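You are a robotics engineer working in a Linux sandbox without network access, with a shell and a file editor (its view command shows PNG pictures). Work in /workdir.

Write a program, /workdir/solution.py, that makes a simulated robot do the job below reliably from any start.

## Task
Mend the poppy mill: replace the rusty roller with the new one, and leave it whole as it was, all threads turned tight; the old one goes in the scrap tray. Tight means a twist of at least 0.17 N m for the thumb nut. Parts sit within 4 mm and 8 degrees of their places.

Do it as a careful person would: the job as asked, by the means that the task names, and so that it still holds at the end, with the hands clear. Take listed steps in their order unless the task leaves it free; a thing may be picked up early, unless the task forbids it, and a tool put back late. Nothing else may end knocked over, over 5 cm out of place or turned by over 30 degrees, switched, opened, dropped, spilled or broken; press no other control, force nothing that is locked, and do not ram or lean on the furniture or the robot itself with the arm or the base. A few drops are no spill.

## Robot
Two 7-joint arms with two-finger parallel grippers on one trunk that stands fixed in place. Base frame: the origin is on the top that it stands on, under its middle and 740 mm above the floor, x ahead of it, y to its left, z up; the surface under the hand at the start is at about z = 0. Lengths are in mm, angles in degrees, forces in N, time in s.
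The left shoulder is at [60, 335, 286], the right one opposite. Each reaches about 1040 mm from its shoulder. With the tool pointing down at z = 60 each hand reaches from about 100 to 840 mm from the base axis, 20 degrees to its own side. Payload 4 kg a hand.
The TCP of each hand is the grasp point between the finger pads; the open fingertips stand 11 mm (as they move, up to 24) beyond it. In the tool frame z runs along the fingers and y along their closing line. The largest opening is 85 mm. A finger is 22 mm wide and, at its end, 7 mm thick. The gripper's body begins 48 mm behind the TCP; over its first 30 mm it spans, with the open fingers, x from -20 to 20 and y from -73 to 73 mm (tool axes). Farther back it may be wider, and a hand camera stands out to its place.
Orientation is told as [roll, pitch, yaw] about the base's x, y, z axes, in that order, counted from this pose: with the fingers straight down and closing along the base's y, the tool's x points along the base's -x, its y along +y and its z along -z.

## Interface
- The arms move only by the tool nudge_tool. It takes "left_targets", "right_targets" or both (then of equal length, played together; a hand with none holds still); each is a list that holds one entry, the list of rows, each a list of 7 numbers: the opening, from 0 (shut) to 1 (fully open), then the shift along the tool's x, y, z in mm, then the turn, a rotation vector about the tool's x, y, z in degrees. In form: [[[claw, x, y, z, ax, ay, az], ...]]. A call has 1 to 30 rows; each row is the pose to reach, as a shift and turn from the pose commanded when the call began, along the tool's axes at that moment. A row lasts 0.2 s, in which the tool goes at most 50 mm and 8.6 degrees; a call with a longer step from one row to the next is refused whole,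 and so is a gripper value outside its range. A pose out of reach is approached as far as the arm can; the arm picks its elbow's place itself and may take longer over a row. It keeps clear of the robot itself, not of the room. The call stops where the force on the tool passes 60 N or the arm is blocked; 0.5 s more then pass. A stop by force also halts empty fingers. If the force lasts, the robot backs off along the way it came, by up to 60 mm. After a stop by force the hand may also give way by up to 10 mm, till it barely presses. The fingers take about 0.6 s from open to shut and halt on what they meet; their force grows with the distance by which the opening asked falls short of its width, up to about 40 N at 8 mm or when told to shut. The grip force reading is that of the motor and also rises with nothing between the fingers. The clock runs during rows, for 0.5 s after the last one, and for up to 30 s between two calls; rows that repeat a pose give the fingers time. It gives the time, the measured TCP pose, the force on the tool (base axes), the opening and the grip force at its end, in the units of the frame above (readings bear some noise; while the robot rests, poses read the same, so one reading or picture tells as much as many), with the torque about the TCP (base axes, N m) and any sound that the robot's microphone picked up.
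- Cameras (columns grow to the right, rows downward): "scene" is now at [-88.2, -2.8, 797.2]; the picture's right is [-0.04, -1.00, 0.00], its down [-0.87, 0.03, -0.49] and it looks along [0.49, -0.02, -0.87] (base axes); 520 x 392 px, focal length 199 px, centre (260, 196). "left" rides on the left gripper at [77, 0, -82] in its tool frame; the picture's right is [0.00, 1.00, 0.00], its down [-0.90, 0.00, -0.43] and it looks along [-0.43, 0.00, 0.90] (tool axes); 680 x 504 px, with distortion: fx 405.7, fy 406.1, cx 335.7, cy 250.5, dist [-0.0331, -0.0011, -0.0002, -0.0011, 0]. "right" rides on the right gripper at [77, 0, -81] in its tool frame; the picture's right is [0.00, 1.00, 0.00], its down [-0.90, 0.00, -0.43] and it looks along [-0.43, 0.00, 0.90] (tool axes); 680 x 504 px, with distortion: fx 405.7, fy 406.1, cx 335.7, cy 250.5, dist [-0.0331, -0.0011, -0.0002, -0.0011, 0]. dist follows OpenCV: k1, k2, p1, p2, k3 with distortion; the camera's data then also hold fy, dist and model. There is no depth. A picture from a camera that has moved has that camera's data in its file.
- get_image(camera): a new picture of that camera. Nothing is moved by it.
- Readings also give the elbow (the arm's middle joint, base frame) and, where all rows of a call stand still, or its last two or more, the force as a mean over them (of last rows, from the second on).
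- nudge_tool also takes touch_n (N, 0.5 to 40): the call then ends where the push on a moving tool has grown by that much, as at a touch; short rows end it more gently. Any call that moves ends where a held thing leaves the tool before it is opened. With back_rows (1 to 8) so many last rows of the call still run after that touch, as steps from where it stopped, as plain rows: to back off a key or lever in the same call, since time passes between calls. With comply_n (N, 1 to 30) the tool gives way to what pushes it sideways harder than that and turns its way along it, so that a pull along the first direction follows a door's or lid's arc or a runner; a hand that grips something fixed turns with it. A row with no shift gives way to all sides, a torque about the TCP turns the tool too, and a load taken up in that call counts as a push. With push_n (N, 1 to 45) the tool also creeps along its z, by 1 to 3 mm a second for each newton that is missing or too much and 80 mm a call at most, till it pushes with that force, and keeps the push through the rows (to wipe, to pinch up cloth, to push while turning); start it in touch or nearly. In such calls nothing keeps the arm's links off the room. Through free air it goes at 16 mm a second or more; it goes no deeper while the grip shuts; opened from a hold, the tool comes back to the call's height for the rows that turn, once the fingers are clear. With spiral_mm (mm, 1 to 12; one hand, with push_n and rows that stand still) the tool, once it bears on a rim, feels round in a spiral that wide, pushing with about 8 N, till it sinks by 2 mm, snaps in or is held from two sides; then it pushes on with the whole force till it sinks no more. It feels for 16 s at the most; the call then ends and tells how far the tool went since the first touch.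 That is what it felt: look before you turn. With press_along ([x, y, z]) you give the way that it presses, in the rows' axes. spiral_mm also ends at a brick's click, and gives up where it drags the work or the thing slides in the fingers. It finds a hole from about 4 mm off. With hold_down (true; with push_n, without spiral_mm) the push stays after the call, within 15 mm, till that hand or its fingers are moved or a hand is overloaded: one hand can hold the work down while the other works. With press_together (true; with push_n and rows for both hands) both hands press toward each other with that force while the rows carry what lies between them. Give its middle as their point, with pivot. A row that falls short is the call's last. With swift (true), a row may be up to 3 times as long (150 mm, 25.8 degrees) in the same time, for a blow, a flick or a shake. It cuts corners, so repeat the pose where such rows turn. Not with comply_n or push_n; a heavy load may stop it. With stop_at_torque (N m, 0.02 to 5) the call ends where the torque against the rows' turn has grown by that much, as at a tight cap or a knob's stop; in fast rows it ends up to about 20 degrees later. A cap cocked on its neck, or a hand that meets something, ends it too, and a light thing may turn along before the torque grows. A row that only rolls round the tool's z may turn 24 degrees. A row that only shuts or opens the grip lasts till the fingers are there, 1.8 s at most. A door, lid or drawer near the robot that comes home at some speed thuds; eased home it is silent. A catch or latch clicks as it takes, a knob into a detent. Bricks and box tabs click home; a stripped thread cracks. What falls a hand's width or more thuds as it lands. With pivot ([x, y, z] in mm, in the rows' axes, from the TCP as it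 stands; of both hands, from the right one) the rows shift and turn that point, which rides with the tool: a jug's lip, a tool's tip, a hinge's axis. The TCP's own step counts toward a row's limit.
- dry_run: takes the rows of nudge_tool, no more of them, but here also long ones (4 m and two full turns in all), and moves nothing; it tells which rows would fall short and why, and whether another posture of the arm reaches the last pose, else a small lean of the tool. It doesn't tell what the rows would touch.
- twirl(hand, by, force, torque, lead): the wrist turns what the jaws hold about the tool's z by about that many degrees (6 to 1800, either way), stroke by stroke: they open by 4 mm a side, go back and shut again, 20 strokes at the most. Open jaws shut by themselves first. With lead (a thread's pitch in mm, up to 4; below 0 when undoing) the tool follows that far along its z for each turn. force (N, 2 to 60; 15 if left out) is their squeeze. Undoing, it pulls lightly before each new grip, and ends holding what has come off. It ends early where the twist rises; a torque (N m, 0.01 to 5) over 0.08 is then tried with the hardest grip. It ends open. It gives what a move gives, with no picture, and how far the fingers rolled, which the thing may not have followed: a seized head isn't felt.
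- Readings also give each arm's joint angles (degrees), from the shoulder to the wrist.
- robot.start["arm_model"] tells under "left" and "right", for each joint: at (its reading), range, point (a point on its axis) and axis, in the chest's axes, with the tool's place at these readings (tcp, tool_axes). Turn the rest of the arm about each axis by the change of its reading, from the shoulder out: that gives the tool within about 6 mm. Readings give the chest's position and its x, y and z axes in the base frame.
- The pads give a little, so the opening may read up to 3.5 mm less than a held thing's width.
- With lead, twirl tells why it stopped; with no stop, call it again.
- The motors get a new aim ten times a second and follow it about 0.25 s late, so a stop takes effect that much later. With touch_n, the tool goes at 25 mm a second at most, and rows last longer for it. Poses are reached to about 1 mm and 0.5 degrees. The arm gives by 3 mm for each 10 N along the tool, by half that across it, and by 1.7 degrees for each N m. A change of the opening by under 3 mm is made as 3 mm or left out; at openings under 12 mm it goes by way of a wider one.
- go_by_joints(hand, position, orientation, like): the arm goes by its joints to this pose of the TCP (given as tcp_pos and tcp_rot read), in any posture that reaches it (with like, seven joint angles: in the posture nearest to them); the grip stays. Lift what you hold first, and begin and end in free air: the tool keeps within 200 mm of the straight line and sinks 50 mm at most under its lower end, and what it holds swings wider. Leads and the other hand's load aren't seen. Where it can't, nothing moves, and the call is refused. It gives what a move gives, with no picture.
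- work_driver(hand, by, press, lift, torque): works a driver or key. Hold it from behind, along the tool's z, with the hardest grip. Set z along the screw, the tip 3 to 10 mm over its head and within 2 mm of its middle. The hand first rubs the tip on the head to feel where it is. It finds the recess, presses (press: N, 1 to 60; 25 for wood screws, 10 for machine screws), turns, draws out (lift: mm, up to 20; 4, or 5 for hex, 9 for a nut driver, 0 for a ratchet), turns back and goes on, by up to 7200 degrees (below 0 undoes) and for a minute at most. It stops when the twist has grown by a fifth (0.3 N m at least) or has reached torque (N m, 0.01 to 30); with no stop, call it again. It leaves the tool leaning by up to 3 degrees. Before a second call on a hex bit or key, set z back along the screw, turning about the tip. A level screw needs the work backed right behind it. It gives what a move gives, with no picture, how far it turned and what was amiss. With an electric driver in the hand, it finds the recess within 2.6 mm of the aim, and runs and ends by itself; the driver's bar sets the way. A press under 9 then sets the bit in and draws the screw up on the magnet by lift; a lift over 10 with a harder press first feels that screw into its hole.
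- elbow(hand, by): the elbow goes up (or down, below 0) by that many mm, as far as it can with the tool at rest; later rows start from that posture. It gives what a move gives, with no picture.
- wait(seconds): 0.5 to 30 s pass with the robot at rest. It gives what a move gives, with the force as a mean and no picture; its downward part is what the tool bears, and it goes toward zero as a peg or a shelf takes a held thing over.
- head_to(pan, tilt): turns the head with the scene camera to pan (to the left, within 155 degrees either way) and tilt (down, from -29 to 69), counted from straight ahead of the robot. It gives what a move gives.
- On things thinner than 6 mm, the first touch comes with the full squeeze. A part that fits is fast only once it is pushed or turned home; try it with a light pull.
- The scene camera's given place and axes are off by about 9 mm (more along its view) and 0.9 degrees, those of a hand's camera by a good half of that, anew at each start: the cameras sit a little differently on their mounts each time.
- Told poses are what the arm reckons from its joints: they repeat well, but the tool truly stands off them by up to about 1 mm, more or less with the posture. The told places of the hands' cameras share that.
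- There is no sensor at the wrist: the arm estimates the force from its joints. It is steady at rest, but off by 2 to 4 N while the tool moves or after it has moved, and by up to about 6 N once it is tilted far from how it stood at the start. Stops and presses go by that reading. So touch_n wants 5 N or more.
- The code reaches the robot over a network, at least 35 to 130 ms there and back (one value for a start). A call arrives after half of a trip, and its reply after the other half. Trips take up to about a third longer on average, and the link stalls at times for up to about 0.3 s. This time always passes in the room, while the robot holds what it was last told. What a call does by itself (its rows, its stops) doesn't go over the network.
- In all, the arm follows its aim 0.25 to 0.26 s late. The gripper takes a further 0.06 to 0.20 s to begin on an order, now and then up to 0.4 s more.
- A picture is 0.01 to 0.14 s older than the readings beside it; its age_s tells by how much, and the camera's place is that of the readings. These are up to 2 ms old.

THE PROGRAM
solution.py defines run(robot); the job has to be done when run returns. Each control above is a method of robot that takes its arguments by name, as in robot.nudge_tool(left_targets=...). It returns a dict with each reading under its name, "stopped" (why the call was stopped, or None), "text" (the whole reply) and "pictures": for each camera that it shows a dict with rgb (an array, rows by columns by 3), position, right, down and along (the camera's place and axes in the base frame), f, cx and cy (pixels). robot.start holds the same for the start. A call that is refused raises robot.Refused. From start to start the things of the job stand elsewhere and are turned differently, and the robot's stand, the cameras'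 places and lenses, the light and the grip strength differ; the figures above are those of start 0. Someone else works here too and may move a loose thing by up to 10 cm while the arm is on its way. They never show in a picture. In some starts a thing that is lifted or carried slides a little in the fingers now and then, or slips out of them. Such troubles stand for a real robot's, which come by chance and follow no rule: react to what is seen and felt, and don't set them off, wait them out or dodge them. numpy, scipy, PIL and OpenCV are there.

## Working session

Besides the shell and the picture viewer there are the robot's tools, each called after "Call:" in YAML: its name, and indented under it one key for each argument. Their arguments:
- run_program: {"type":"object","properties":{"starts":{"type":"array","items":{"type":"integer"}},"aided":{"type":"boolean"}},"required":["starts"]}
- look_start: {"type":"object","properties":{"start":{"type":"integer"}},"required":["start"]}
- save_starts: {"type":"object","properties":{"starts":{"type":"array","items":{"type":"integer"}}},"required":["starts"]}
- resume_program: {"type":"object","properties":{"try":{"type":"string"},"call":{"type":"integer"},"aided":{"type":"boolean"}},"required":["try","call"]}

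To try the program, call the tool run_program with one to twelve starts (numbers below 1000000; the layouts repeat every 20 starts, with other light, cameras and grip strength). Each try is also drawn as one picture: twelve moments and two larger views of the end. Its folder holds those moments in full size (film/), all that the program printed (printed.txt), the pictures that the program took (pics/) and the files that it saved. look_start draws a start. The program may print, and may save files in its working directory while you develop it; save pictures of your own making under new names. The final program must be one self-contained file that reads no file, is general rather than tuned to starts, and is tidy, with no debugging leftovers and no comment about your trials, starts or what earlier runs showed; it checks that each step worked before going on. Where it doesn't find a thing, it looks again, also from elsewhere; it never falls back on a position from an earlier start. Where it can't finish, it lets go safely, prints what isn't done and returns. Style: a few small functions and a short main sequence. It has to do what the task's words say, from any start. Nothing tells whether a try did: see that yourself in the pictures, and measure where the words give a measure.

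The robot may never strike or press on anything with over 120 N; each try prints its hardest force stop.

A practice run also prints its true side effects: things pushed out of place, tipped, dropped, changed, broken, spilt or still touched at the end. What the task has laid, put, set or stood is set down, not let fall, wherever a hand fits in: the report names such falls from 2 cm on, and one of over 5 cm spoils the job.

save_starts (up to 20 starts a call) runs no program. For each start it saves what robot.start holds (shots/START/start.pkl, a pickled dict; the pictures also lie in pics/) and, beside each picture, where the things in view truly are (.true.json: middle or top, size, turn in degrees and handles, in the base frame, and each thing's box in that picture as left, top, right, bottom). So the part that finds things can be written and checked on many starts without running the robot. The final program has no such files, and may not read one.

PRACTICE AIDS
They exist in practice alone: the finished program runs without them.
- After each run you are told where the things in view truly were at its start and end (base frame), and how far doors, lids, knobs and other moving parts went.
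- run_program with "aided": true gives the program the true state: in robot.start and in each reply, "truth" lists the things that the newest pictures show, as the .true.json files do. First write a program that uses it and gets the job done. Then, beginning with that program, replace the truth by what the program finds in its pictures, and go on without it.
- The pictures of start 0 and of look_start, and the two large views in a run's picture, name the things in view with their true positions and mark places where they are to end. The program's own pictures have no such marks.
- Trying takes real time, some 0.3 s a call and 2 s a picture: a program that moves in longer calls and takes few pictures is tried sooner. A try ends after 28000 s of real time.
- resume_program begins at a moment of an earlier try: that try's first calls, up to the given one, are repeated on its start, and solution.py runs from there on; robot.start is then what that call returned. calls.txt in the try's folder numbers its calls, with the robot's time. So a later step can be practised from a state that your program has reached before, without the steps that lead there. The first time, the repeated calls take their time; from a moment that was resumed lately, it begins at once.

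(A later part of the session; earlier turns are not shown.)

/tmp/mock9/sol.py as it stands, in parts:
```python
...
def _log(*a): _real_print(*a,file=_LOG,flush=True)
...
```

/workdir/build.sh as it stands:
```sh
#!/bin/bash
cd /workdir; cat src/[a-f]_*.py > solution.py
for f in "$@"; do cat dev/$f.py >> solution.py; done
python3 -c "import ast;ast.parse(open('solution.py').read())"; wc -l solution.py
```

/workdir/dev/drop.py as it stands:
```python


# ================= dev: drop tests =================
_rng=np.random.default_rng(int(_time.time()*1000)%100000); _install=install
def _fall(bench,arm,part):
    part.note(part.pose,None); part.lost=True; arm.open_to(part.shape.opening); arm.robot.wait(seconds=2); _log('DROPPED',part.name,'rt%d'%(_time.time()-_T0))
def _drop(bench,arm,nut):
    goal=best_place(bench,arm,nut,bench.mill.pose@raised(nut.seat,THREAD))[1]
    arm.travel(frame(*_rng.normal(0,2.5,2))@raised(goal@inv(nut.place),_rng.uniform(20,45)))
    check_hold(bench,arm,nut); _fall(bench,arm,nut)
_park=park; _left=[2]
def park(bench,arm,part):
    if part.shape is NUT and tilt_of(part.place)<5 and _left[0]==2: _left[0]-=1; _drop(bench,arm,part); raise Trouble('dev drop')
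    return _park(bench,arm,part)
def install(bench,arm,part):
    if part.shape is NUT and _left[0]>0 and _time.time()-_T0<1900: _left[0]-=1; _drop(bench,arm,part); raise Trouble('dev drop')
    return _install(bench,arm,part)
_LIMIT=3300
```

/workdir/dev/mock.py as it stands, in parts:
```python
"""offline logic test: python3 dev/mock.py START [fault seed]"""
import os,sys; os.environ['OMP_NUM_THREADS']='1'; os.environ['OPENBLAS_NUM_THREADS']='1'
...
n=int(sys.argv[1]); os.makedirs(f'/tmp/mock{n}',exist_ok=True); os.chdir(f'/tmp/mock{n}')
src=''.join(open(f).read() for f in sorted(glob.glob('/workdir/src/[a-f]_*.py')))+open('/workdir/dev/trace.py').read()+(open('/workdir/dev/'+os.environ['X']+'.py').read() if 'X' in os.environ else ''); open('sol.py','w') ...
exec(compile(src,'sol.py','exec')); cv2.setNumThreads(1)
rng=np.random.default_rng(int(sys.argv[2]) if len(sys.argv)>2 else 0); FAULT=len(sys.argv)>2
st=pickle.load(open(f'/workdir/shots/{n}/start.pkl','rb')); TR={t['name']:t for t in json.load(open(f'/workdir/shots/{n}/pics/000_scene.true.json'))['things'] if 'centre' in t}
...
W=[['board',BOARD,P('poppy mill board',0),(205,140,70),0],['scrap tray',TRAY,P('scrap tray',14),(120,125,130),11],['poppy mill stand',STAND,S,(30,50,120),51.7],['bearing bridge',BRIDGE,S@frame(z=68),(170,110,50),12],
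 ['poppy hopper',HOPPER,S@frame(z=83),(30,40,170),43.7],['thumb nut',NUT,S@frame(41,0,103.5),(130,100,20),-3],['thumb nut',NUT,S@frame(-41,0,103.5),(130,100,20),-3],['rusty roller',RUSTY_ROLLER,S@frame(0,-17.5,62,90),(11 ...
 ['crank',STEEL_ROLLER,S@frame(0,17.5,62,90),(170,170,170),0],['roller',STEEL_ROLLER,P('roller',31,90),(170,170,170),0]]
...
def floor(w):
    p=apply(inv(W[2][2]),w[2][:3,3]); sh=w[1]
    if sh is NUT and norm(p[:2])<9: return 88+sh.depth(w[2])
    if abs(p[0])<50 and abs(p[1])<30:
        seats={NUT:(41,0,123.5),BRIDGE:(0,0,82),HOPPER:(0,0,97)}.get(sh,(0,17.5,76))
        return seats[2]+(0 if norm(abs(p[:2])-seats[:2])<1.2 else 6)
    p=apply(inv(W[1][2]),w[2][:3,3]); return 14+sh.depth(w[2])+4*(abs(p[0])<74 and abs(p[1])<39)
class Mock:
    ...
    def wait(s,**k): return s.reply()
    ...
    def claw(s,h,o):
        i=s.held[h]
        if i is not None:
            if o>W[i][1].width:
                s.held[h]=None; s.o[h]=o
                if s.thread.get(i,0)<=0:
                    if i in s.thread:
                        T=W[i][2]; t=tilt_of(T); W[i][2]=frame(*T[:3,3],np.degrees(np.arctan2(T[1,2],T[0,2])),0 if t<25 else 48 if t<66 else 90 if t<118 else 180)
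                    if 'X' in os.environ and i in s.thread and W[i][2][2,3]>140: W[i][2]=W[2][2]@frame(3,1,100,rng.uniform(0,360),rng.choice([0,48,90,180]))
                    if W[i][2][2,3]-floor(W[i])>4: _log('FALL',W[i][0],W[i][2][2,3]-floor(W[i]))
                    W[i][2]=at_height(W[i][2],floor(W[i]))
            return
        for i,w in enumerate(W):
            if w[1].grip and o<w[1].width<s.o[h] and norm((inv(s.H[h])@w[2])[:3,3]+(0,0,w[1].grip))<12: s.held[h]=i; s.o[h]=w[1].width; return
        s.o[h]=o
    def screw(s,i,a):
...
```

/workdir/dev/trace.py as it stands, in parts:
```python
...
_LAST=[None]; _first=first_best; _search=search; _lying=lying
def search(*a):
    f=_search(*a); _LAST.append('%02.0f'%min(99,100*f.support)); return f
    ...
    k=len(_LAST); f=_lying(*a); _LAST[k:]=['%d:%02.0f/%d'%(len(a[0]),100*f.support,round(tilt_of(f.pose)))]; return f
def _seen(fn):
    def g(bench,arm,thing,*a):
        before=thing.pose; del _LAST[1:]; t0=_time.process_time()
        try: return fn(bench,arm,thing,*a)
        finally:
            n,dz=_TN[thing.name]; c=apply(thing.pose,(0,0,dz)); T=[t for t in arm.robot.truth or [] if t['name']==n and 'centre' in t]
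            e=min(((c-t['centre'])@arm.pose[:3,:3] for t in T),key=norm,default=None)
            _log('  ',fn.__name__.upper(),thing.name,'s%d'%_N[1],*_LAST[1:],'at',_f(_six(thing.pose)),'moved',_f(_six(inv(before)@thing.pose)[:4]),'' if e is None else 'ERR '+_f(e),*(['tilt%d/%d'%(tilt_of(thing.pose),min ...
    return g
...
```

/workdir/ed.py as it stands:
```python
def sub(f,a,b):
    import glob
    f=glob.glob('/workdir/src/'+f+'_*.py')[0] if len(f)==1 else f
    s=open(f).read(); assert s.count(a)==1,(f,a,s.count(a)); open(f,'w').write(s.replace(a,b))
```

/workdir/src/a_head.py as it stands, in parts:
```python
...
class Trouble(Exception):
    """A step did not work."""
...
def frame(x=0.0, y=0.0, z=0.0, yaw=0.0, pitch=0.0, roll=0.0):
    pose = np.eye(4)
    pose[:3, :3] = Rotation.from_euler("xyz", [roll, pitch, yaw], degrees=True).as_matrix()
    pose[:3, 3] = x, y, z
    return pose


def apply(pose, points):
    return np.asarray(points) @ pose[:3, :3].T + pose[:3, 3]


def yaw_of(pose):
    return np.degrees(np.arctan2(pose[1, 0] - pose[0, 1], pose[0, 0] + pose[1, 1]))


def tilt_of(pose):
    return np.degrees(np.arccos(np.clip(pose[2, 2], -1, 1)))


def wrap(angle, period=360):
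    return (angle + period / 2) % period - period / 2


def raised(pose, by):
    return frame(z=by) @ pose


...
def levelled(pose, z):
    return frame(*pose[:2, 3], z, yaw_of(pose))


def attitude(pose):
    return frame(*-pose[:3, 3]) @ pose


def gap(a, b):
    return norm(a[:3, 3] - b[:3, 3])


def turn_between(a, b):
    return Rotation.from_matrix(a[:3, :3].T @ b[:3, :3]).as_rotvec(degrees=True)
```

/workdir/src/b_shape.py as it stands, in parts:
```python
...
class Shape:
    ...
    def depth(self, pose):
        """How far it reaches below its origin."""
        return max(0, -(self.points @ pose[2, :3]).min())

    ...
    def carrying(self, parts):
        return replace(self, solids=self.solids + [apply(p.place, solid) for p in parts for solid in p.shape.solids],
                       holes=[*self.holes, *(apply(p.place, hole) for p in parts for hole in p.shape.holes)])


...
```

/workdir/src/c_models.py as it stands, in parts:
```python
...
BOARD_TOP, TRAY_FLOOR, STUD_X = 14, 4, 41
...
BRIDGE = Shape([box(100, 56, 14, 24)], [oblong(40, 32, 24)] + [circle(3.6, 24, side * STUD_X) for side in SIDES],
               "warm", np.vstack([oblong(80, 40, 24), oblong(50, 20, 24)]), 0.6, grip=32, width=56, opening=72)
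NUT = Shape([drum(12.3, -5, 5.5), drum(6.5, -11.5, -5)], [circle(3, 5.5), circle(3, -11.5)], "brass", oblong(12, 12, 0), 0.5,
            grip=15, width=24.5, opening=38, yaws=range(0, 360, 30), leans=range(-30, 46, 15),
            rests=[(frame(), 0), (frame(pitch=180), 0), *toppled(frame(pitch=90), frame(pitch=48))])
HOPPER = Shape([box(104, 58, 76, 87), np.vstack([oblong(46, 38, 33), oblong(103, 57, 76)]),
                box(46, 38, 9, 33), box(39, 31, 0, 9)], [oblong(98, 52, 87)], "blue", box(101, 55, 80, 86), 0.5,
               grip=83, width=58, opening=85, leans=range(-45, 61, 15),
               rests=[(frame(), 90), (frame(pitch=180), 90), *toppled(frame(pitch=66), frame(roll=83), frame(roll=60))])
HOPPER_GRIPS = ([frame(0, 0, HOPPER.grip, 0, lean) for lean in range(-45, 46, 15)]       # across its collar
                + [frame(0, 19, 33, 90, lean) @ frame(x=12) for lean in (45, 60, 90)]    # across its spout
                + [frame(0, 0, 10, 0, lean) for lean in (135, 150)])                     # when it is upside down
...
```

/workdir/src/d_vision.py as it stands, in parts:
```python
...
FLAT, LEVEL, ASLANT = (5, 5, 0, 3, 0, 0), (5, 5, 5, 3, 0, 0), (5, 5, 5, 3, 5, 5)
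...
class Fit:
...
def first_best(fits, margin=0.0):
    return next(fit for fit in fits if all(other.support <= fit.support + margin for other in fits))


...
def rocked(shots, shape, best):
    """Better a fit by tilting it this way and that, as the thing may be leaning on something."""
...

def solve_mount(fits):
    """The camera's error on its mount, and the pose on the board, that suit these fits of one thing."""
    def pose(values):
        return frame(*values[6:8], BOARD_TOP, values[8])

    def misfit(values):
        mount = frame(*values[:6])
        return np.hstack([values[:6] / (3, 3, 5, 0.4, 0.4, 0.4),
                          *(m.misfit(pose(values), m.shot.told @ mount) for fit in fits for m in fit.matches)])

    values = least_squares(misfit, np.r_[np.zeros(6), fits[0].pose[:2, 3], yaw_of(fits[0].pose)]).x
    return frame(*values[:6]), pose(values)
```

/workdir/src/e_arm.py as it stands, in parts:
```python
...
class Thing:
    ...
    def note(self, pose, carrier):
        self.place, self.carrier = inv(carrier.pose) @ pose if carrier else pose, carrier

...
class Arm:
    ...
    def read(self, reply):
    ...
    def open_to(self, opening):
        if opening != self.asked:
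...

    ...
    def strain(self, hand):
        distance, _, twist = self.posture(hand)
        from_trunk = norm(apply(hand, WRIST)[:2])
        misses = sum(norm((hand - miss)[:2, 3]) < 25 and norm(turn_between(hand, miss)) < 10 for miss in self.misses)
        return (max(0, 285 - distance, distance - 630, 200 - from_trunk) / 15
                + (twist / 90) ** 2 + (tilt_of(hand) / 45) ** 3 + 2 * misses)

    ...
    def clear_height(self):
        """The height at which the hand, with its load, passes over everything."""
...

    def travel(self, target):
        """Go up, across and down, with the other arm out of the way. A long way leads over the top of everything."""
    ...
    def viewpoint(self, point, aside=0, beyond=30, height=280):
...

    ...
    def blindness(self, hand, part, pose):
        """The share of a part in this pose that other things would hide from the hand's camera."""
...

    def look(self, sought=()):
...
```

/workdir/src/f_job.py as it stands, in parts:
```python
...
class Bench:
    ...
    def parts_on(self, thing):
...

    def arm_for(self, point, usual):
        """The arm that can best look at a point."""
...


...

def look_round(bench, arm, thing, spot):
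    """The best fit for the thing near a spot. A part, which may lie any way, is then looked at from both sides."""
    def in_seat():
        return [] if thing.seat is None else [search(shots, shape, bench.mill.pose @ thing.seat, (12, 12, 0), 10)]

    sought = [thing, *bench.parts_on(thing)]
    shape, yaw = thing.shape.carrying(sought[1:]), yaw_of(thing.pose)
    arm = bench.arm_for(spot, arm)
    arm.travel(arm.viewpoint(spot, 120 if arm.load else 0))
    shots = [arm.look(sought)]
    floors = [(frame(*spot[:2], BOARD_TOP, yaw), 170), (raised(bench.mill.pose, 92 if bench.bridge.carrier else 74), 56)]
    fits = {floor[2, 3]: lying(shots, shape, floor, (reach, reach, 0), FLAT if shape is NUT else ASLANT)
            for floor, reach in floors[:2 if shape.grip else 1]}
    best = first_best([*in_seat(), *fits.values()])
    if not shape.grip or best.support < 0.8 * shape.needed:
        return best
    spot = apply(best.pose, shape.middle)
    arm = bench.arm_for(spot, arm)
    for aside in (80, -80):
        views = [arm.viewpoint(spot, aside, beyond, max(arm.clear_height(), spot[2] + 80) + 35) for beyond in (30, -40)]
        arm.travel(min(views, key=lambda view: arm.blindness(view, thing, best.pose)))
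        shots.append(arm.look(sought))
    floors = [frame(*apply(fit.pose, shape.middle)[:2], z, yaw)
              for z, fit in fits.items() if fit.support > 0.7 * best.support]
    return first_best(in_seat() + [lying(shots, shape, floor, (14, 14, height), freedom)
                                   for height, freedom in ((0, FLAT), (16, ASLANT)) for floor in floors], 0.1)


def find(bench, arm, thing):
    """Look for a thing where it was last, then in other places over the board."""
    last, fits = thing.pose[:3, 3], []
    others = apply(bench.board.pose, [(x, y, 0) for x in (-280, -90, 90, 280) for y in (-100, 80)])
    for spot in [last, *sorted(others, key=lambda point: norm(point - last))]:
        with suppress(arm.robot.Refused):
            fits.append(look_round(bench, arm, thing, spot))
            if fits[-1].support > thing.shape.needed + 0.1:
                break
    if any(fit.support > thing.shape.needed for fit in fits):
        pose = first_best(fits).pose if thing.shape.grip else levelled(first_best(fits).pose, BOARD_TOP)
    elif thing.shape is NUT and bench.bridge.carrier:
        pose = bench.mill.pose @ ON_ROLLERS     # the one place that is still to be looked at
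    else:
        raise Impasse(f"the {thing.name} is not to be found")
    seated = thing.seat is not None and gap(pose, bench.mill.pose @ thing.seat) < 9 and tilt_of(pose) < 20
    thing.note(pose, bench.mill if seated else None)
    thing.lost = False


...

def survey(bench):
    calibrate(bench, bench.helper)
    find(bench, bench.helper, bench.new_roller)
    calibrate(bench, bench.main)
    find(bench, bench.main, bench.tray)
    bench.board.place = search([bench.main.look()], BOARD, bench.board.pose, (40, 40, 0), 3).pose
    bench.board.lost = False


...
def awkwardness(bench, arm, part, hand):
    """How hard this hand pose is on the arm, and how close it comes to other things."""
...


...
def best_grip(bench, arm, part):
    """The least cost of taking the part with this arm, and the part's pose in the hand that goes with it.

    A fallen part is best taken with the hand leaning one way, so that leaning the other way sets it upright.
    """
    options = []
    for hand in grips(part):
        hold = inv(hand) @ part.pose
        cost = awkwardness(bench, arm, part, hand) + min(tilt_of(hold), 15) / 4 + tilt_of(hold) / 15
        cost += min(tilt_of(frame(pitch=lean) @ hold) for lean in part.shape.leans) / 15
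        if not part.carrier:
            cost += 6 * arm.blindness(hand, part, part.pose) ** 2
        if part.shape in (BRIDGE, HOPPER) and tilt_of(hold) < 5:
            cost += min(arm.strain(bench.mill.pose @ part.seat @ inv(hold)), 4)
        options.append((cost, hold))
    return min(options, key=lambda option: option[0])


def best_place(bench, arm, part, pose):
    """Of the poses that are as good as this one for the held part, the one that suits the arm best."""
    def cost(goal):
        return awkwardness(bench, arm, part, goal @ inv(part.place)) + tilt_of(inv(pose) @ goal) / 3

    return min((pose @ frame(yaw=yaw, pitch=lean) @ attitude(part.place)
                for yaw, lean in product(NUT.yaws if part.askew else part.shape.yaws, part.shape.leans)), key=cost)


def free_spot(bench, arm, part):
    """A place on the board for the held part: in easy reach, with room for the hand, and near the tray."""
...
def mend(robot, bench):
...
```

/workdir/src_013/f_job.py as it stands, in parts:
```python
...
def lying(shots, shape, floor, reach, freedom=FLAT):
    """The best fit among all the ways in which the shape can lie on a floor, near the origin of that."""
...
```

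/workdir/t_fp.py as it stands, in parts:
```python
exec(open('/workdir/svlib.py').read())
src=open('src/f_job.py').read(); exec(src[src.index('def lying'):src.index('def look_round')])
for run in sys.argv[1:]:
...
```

```bash
cd /workdir; python3 - <<'E'
from ed import sub
sub('f','''        cost = awkwardness(bench, arm, part, hand) + min(tilt_of(hold), 15) / 4 + tilt_of(hold) / 15
        cost += min(tilt_of(frame(pitch=lean) @ hold) for lean in part.shape.leans) / 15
        if not part.carrier:
            cost += 6 * arm.blindness(hand, part, part.pose) ** 2
        if part.shape in (BRIDGE, HOPPER) and tilt_of(hold) < 5:
            cost += min(arm.strain(bench.mill.pose @ part.seat @ inv(hold)), 4)
''','''        cost = awkwardness(bench, arm, part, hand)
        if not part.carrier:
            cost += 6 * arm.blindness(hand, part, part.pose) ** 2
        if tilt_of(part.pose) > 20:
            cost += min((lean / 45) ** 4 + tilt_of(frame(pitch=lean) @ hold) / 12 for lean in part.shape.leans)
        else:
            cost += tilt_of(hold) / 4
            if part.shape in (BRIDGE, HOPPER):
                cost += arm.strain(bench.mill.pose @ part.seat @ inv(hold))
''')
sub('f','''    def cost(goal):
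        return awkwardness(bench, arm, part, goal @ inv(part.place)) + tilt_of(inv(pose) @ goal) / 3

    return min((pose @ frame(yaw=yaw, pitch=lean) @ attitude(part.place)
                for yaw, lean in product(NUT.yaws if part.askew else part.shape.yaws, part.shape.leans)), key=cost)
''','''    options = []
    for yaw, lean in product(NUT.yaws if part.askew else part.shape.yaws, part.shape.leans):
        goal = pose @ frame(yaw=yaw, pitch=lean) @ attitude(part.place)
        slant = tilt_of(goal) if part.askew else abs(lean)
        options.append((slant / 3 + awkwardness(bench, arm, part, goal @ inv(part.place)), goal))
    return min(options, key=lambda option: option[0])[1]
''')
sub('e','(tilt_of(hand) / 45) ** 3','(tilt_of(hand) / 45) ** 4')
sub('f','''        survey(bench)
        mend(''','''        mend(''')
# mock: hopper topples
s=open('dev/mock.py').read()
s=s.replace('''            if w[1].grip and o<w[1].width<s.o[h] and norm((inv(s.H[h])@w[2])[:3,3]+(0,0,w[1].grip))<12: s.held[h]=i; s.o[h]=w[1].width; return
''','''            if w[1] is HOPPER and o<40 and s.o[h]>60 and any(gap(w[2]@frame(yaw=a)@g,s.H[h])<8 and norm(turn_between(w[2]@frame(yaw=a)@g,s.H[h]))<10 for g in HOPPER_GRIPS for a in (0,180)): s.held[h]=i; s.o[h]=57; return
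            if w[1].grip and o<w[1].width<s.o[h] and norm((inv(s.H[h])@w[2])[:3,3]+(0,0,w[1].grip))<12: s.held[h]=i; s.o[h]=w[1].width; return
''')
s=s.replace('''                    if 'X' in os.environ and i in s.thread''','''                    if i==4:
                        T=W[i][2]; u=T[2,:3]
                        if T[2,3]-floor(W[i])>15: W[i][2]=frame(*T[:2,3],0,rng.uniform(0,360))@[frame(pitch=66),frame(roll=83),frame(roll=83),frame(pitch=180)][rng.integers(4)]
                        elif tilt_of(T)<16: W[i][2]=levelled(T,T[2,3])
                        else: W[i][2]=frame(*T[:3,3],np.degrees(np.arctan2(T[1,2],T[0,2])))@(frame(pitch=66) if abs(u[0])>abs(u[1]) else frame(pitch=83)@frame(yaw=90))
                        _log('HOPPER tilt',round(tilt_of(T)),'->',round(tilt_of(W[i][2])))
                    if 'X' in os.environ and i in s.thread''')
open('dev/mock.py','w').write(s)
E
cp dev/drop.py dev/dropnut.py
cat > dev/hop.py <<'E'


# ================= dev: hopper drop tests =================
_rng=np.random.default_rng(int(_time.time()*1000)%100000); _LIMIT=1900
def _fall(bench,arm,part):
    part.note(part.pose,None); part.lost=True; part.done=None; arm.open_to(part.shape.opening); arm.robot.wait(seconds=2); _log('DROPPED',part.name,'rt%d'%(_time.time()-_T0)); raise Trouble('dev drop')
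_park=park; _install=install; _n=[0]
def _drop(bench,arm,part):
    _n[0]+=1; a=bench.mill.pose@part.seat; b=free_spot(bench,arm,part); k=_rng.choice([0,_rng.uniform(0,.3),_rng.uniform(.3,1),1])
    g=frame(*((1-k)*a+k*b)[:2,3],_rng.uniform(130,185),yaw_of(a)+k*wrap(yaw_of(b)-yaw_of(a))+(k>0)*_rng.uniform(-60,60))@inv(part.place)
    arm.travel(g@frame(pitch=_rng.normal(0,3),roll=_rng.normal(0,3))); _log('K',k); _fall(bench,arm,part)
def park(bench,arm,part):
    if not _n[0]: _drop(bench,arm,part)
    return _park(bench,arm,part)
def install(bench,arm,part):
    if _n[0]<3 and _time.time()-_T0<1100: _drop(bench,arm,part)
    return _install(bench,arm,part)
def to_do(bench): return [] if bench.hopper.done is install else [(install if _n[0] else park,bench.hopper)]
E
cat ev.py; (X=hop timeout 550 python3 dev/mock.py 3 | tail -8 & timeout 550 python3 dev/mock.py 15 | tail; wait)
```

```text
# event summary: python3 ev.py 012 [starts]
import sys,re,glob
for f in sorted(glob.glob(f'/workdir/runs/{sys.argv[1]}_start*/log.txt')):
    n=f.split('start')[1].split('/')[0]
    if sys.argv[2:] and n not in sys.argv[2:]: continue
    o=[]
    for l in open(f):
        l=l.strip()
        m=re.match(r'FIND (.*?) s(\d+) (.*) at (\S+) (\S+) (\S+) .*?(?:ERR (\S+) (\S+) (\S+))? ?(tilt\S+)? cpu',l)
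        if m and int(m[2])>14: o.append('F%s s%s(%.0f,%.0f,%.0f)e%s %s'%('' if 'nut' in m[1] else ' '+m[1],m[2],*map(float,m.group(4,5,6)),'%.0f'%sum(float(x)**2 for x in m.group(7,8,9))**.5 if m[7] else '?',(m[10] or '')[4:]))
        elif l.startswith('DROPPED'): o.append('DROP')
        elif l.startswith('TWIST'): o.append(l.replace(', ',' ').replace('0.','.'))
        elif l.startswith('PRINT'):
            k=[k for k in ('not where','not come up','met something','slipped','no way','fell short','not sit','not go into','in the way','mended','Traceback') if k in l]
            o.append('!'+('' if 'nut' in l[:22] else l.split()[2].strip(':')+' ')+k[0] if k else l[:90])
        elif l.startswith('== park thumb'): o.append('park')
        elif l.startswith('END'): o.append(l)
    print(n,'; '.join(o))
The mill is mended, and the rusty roller is in the scrap tray.
15 END [('bridge', '0 0 68 0'), ('hopper', '-0 0 83 -0'), ('mb nut', '41 0 104 107'), ('mb nut', '-41 -0 104 107'), ('roller', '-0 -17 62 90')] rusty 0 0 21 90
```

```bash
cd /workdir; grep -v "^#" /tmp/mock3/log.txt | cut -c1-210 | tail -50
```

```text
   FIND mill s1 1:84/0 at 326.2 -68.9 14.0 -69.1 0.0 0.0 moved 51.7 -1.1 0.0 21.9 ERR 3.9 8.1 0.0 cpu5.7
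   MOUNT -6.98 -0.72 -8.81 -0.15 -0.17 -0.12 mill 335.0 -67.0 14.0 -69.0 0.0 0.0
   FIND new roller s8 1:84/1 1:29/2 3:86/0 3:86/0 at 393.9 252.1 30.9 -17.0 0.0 0.0 moved -35.3 61.2 -0.1 74.0 ERR 0.1 -0.0 -0.1 cpu8.9
== calibrate rt22
   FIND mill s9 1:87/0 at 333.6 -65.0 14.0 -69.1 0.0 0.0 moved -2.3 -0.6 0.0 -0.1 ERR -0.4 -2.4 0.0 cpu5.8
   MOUNT 3.90 2.83 -5.03 -0.25 -0.18 0.01 mill 335.0 -67.0 14.0 -69.0 0.0 0.0
   FIND tray s14 1:100/0 at 330.1 -279.0 14.0 89.0 0.0 0.0 moved 3.0 -3.0 -0.0 0.6 ERR -0.1 -0.0 0.0 cpu2.2
== pick hopper rt36
   CHECK mill s16 87 at 335.0 -67.1 14.0 -69.0 0.0 0.0 moved 0.1 -0.0 0.0 0.0 ERR 0.1 -0.0 0.0 cpu0.9
   CHECK hopper s17 99 at 335.0 -67.1 97.0 -69.0 0.0 0.0 moved 0.0 -0.0 0.0 0.0 ERR 0.1 -0.0 0.0 cpu0.4
   CHECK hopper s18 99 at 335.0 -67.0 97.0 -69.0 0.0 0.0 moved -0.1 -0.0 0.0 -0.0 ERR -0.0 -0.0 0.0 cpu0.4
K 0.0
HOPPER tilt 9 -> 66
DROPPED hopper rt38
PRINT On the way to park the hopper: dev drop
   FIND hopper s21 1:57/66 1:78/66 11 07 3:24/66 3:39/66 3:25/10 3:79/66 at 336.4 -79.8 103.2 -15.5 66.0 -0.1 moved -9.4 2.5 -61.8 74.2 ERR -0.1 -0.0 0.2 cpu139.4
== pick hopper rt181
   CHECK hopper s22 99 at 336.5 -80.0 103.2 -15.4 66.0 -0.1 moved 0.1 -0.2 0.1 0.0 ERR -0.0 0.1 0.3 cpu0.4
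   CHECK hopper s23 99 at 336.5 -80.0 103.2 -15.4 66.0 -0.1 moved -0.0 0.0 -0.0 -0.0 ERR 0.0 0.1 0.2 cpu0.4
== park hopper rt182
HOPPER tilt 0 -> 0
   CHECK hopper s24 99 at 236.4 117.9 14.0 88.9 0.0 0.0 moved 0.0 0.0 0.0 -0.0 ERR 0.0 -0.0 0.0 cpu0.4
== pick hopper rt183
   CHECK hopper s25 99 at 236.4 117.9 14.0 88.9 0.0 0.0 moved 0.0 0.0 0.0 -0.0 ERR 0.0 -0.0 -0.0 cpu0.4
   CHECK hopper s26 99 at 236.4 117.9 14.0 89.0 0.0 0.0 moved 0.0 -0.0 0.0 0.1 ERR -0.0 -0.0 -0.0 cpu0.3
K 1.0
HOPPER tilt 3 -> 180
DROPPED hopper rt184
PRINT On the way to install the hopper: dev drop
   FIND hopper s29 1:71/179 1:66/176 18 06 3:74/180 3:19/180 3:74/180 3:19/86 at 435.2 -285.7 101.0 -95.3 0.0 -180.0 moved 0.7 -4.0 -76.1 -174.6 ERR -0.0 0.0 0.0 cpu116.6
== pick hopper rt302
   CHECK hopper s30 92 at 435.1 -285.6 101.0 -95.3 0.0 -180.0 moved -0.1 0.0 0.0 -0.0 ERR -0.0 0.0 0.0 cpu0.4
   CHECK hopper s31 88 at 435.2 -285.5 101.0 -95.3 0.0 -180.0 moved -0.1 -0.0 0.0 -0.0 ERR -0.1 0.0 0.1 cpu0.3
== park hopper rt302
HOPPER tilt 75 -> 66
FALL poppy hopper 12.74957145290751
   FIND hopper s34 1:87/66 1:54/74 00 00 3:84/66 3:84/66 at 236.5 117.9 31.8 89.0 66.0 0.0 moved 12.3 -0.0 -3.2 -0.0 ERR -0.0 0.0 -0.0 cpu79.7
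== pick hopper rt383
   CHECK hopper s35 99 at 236.4 117.8 31.8 88.9 66.0 0.0 moved -0.0 0.1 -0.0 -0.0 ERR 0.0 -0.0 -0.0 cpu0.4
   CHECK hopper s36 99 at 236.5 117.8 31.8 89.0 66.0 -0.0 moved -0.0 -0.1 -0.0 0.0 ERR 0.1 0.0 -0.0 cpu0.4
== park hopper rt384
HOPPER tilt 0 -> 0
   CHECK hopper s37 99 at 236.6 117.8 14.0 89.0 0.0 0.0 moved 0.0 -0.1 0.0 -0.0 ERR -0.0 -0.0 -0.0 cpu0.4
== pick hopper rt385
   CHECK hopper s38 99 at 236.6 117.8 14.0 89.0 0.0 0.0 moved -0.1 -0.0 0.0 0.0 ERR 0.0 -0.0 -0.0 cpu0.4
   CHECK hopper s39 99 at 236.6 117.8 14.0 89.0 0.0 0.0 moved 0.0 0.0 0.0 -0.0 ERR 0.0 -0.0 0.0 cpu0.4
K 0.0
HOPPER tilt 6 -> 180
DROPPED hopper rt386
PRINT On the way to install the hopper: dev drop
```

```bash
cd /workdir; python3 - <<'E'
from ed import sub
s=open('src/f_job.py').read()
a=s.index('def look_round'); b=s.index('def find(')
s=s[:a]+'''def look_round(bench, arm, thing, spot):
    """The best fit for the thing near a spot. A part, which may lie any way, is then looked at from both sides."""
    def in_seat():
        return [] if thing.seat is None else [search(shots, shape, bench.mill.pose @ thing.seat, (12, 12, 0), 10)]

    sought = [thing, *bench.parts_on(thing)]
    shape, freedom = thing.shape.carrying(sought[1:]), FLAT if thing.shape is NUT else ASLANT
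    arm = bench.arm_for(spot, arm)
    arm.travel(arm.viewpoint(spot, 120 if arm.load else 0))
    shots, mill_top = [arm.look(sought)], raised(bench.mill.pose, 92 if bench.bridge.carrier else 74)
    fits = {BOARD_TOP: lying(shots, shape, frame(*spot[:2], BOARD_TOP, yaw_of(thing.pose)), (170, 170, 0), freedom)}
    if shape.grip and fits[BOARD_TOP].support < 0.8:
        fits[mill_top[2, 3]] = lying(shots, shape, mill_top, (56, 56, 0), freedom)
    best = first_best([*in_seat(), *fits.values()])
    if not shape.grip or best.support < 0.8 * shape.needed:
        return best
    spot = apply(best.pose, shape.middle)
    arm = bench.arm_for(spot, arm)
    for aside in (80, -80):
        views = [arm.viewpoint(spot, aside, beyond, max(arm.clear_height(), spot[2] + 80) + 35) for beyond in (30, -40)]
        arm.travel(min(views, key=lambda view: arm.blindness(view, thing, best.pose)))
        shots.append(arm.look(sought))
    pairs = [refits(shots, shape, fit.pose, floor) for floor, fit in fits.items() if fit.support > 0.7 * best.support]
    return first_best(in_seat() + [flat for flat, _ in pairs] + [leaning for _, leaning in pairs], 0.1)


'''+s[b:]
open('src/f_job.py','w').write(s)
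sub('d','''def solve_mount(fits):''','''def refits(shots, shape, pose, height):
    """Two fits near a rough pose: one flat on a floor at that height, and one that is free to lean."""
    floor = frame(*apply(pose, shape.middle)[:2], height, yaw_of(pose))
    if shape.colour == "brass":
        return lying(shots, shape, floor, (14, 14, 0)), lying(shots, shape, floor, (14, 14, 16), ASLANT)
    return (search(shots, shape, raised(floor, shape.depth(floor)), (14, 14, 0), 10),
            rocked(shots, shape, search(shots, shape, pose, (14, 14, 16), 10, ASLANT)))


def solve_mount(fits):''')
s=open('dev/trace.py').read()
s=s.replace("def _seen(fn):","_rocked=rocked\ndef rocked(*a):\n    k=len(_LAST); f=_rocked(*a); _LAST[k:]=['r%02.0f/%d'%(100*f.support,round(tilt_of(f.pose)))]; return f\ndef _seen(fn):").replace("if T and n=='thumb nut' and fn","if T and fn")
open('dev/trace.py','w').write(s)
E
sed -i 's/rng=np.random.default_rng(int(sys.argv\[2\]) if len(sys.argv)>2 else 0)/rng=np.random.default_rng(int(sys.argv[2]) if len(sys.argv)>2 else n)/' dev/mock.py
(X=hop timeout 300 python3 dev/mock.py 4 | tail -1 & X=hop timeout 300 python3 dev/mock.py 9 | tail -1; wait);  grep -hv "^#\|CHECK\|== pick" /tmp/mock4/log.txt /tmp/mock9/log.txt | cut -c1-190 | grep -v "mill\|calib\|tray"
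```

```text
   FIND new roller s8 1:83/6 81 83 r83/5 at 365.0 290.1 30.9 -48.0 0.0 0.0 moved -98.2 19.8 -0.1 42.0 ERR 0.0 -0.1 -0.1 tilt0/0 cpu5.3
K 1.0
HOPPER tilt 7 -> 83
DROPPED hopper rt31
PRINT On the way to park the hopper: dev drop
   FIND hopper s21 1:65/83 1:53/174 16 08 64 r64/83 06 27 r27/176 05 at 456.0 -306.4 33.3 -114.5 0.0 82.8 moved -9.8 6.9 -105.0 -2.4 ERR 0.0 -0.0 -0.1 tilt82/83 cpu41.4
== park hopper rt74
HOPPER tilt 0 -> 0
K 0.0014203159052916024
HOPPER tilt 2 -> 83
DROPPED hopper rt76
PRINT On the way to install the hopper: dev drop
   FIND hopper s32 1:59/79 1:50/79 05 15 27 r27/79 03 31 r31/79 01 1:56/80 1:67/83 06 17 31 r31/80 07 66 r66/83 04 at 372.9 -78.2 103.2 61.3 0.1 83.0 moved -1.6 0.3 -42.9 -167.3 ERR -0.1 0.1
== park hopper rt169
HOPPER tilt 0 -> 0
K 0.2970392231000511
HOPPER tilt 5 -> 83
DROPPED hopper rt170
PRINT On the way to install the hopper: dev drop
   FIND new roller s8 1:83/0 84 84 r84/0 at 313.0 212.0 30.9 -10.0 0.0 0.0 moved -24.7 -54.6 -0.1 79.9 ERR 0.0 -0.0 -0.1 tilt0/0 cpu4.5
K 1.0
HOPPER tilt 3 -> 83
DROPPED hopper rt31
PRINT On the way to park the hopper: dev drop
   FIND hopper s21 1:66/83 1:58/173 00 12 64 r64/83 09 27 r27/171 00 at 474.2 -322.4 33.3 -116.3 0.0 82.8 moved -5.5 -3.7 -111.4 -53.9 ERR 0.0 -0.0 -0.1 tilt82/83 cpu39.4
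== park hopper rt72
HOPPER tilt 0 -> 0
K 1.0
HOPPER tilt 7 -> 66
DROPPED hopper rt74
PRINT On the way to install the hopper: dev drop
   FIND hopper s29 1:69/66 1:59/174 00 08 66 r66/66 03 31 r31/178 00 at 476.4 -312.0 31.8 130.0 66.0 0.1 moved -1.7 -14.1 -117.9 179.1 ERR 0.1 -0.0 0.0 tilt65/65 cpu39.7
== park hopper rt115
HOPPER tilt 0 -> 0
K 0.0
HOPPER tilt 3 -> 180
DROPPED hopper rt117
PRINT On the way to install the hopper: dev drop
```

```bash
cd /workdir; ./build.sh trace hop
```

```text
1201 solution.py
```

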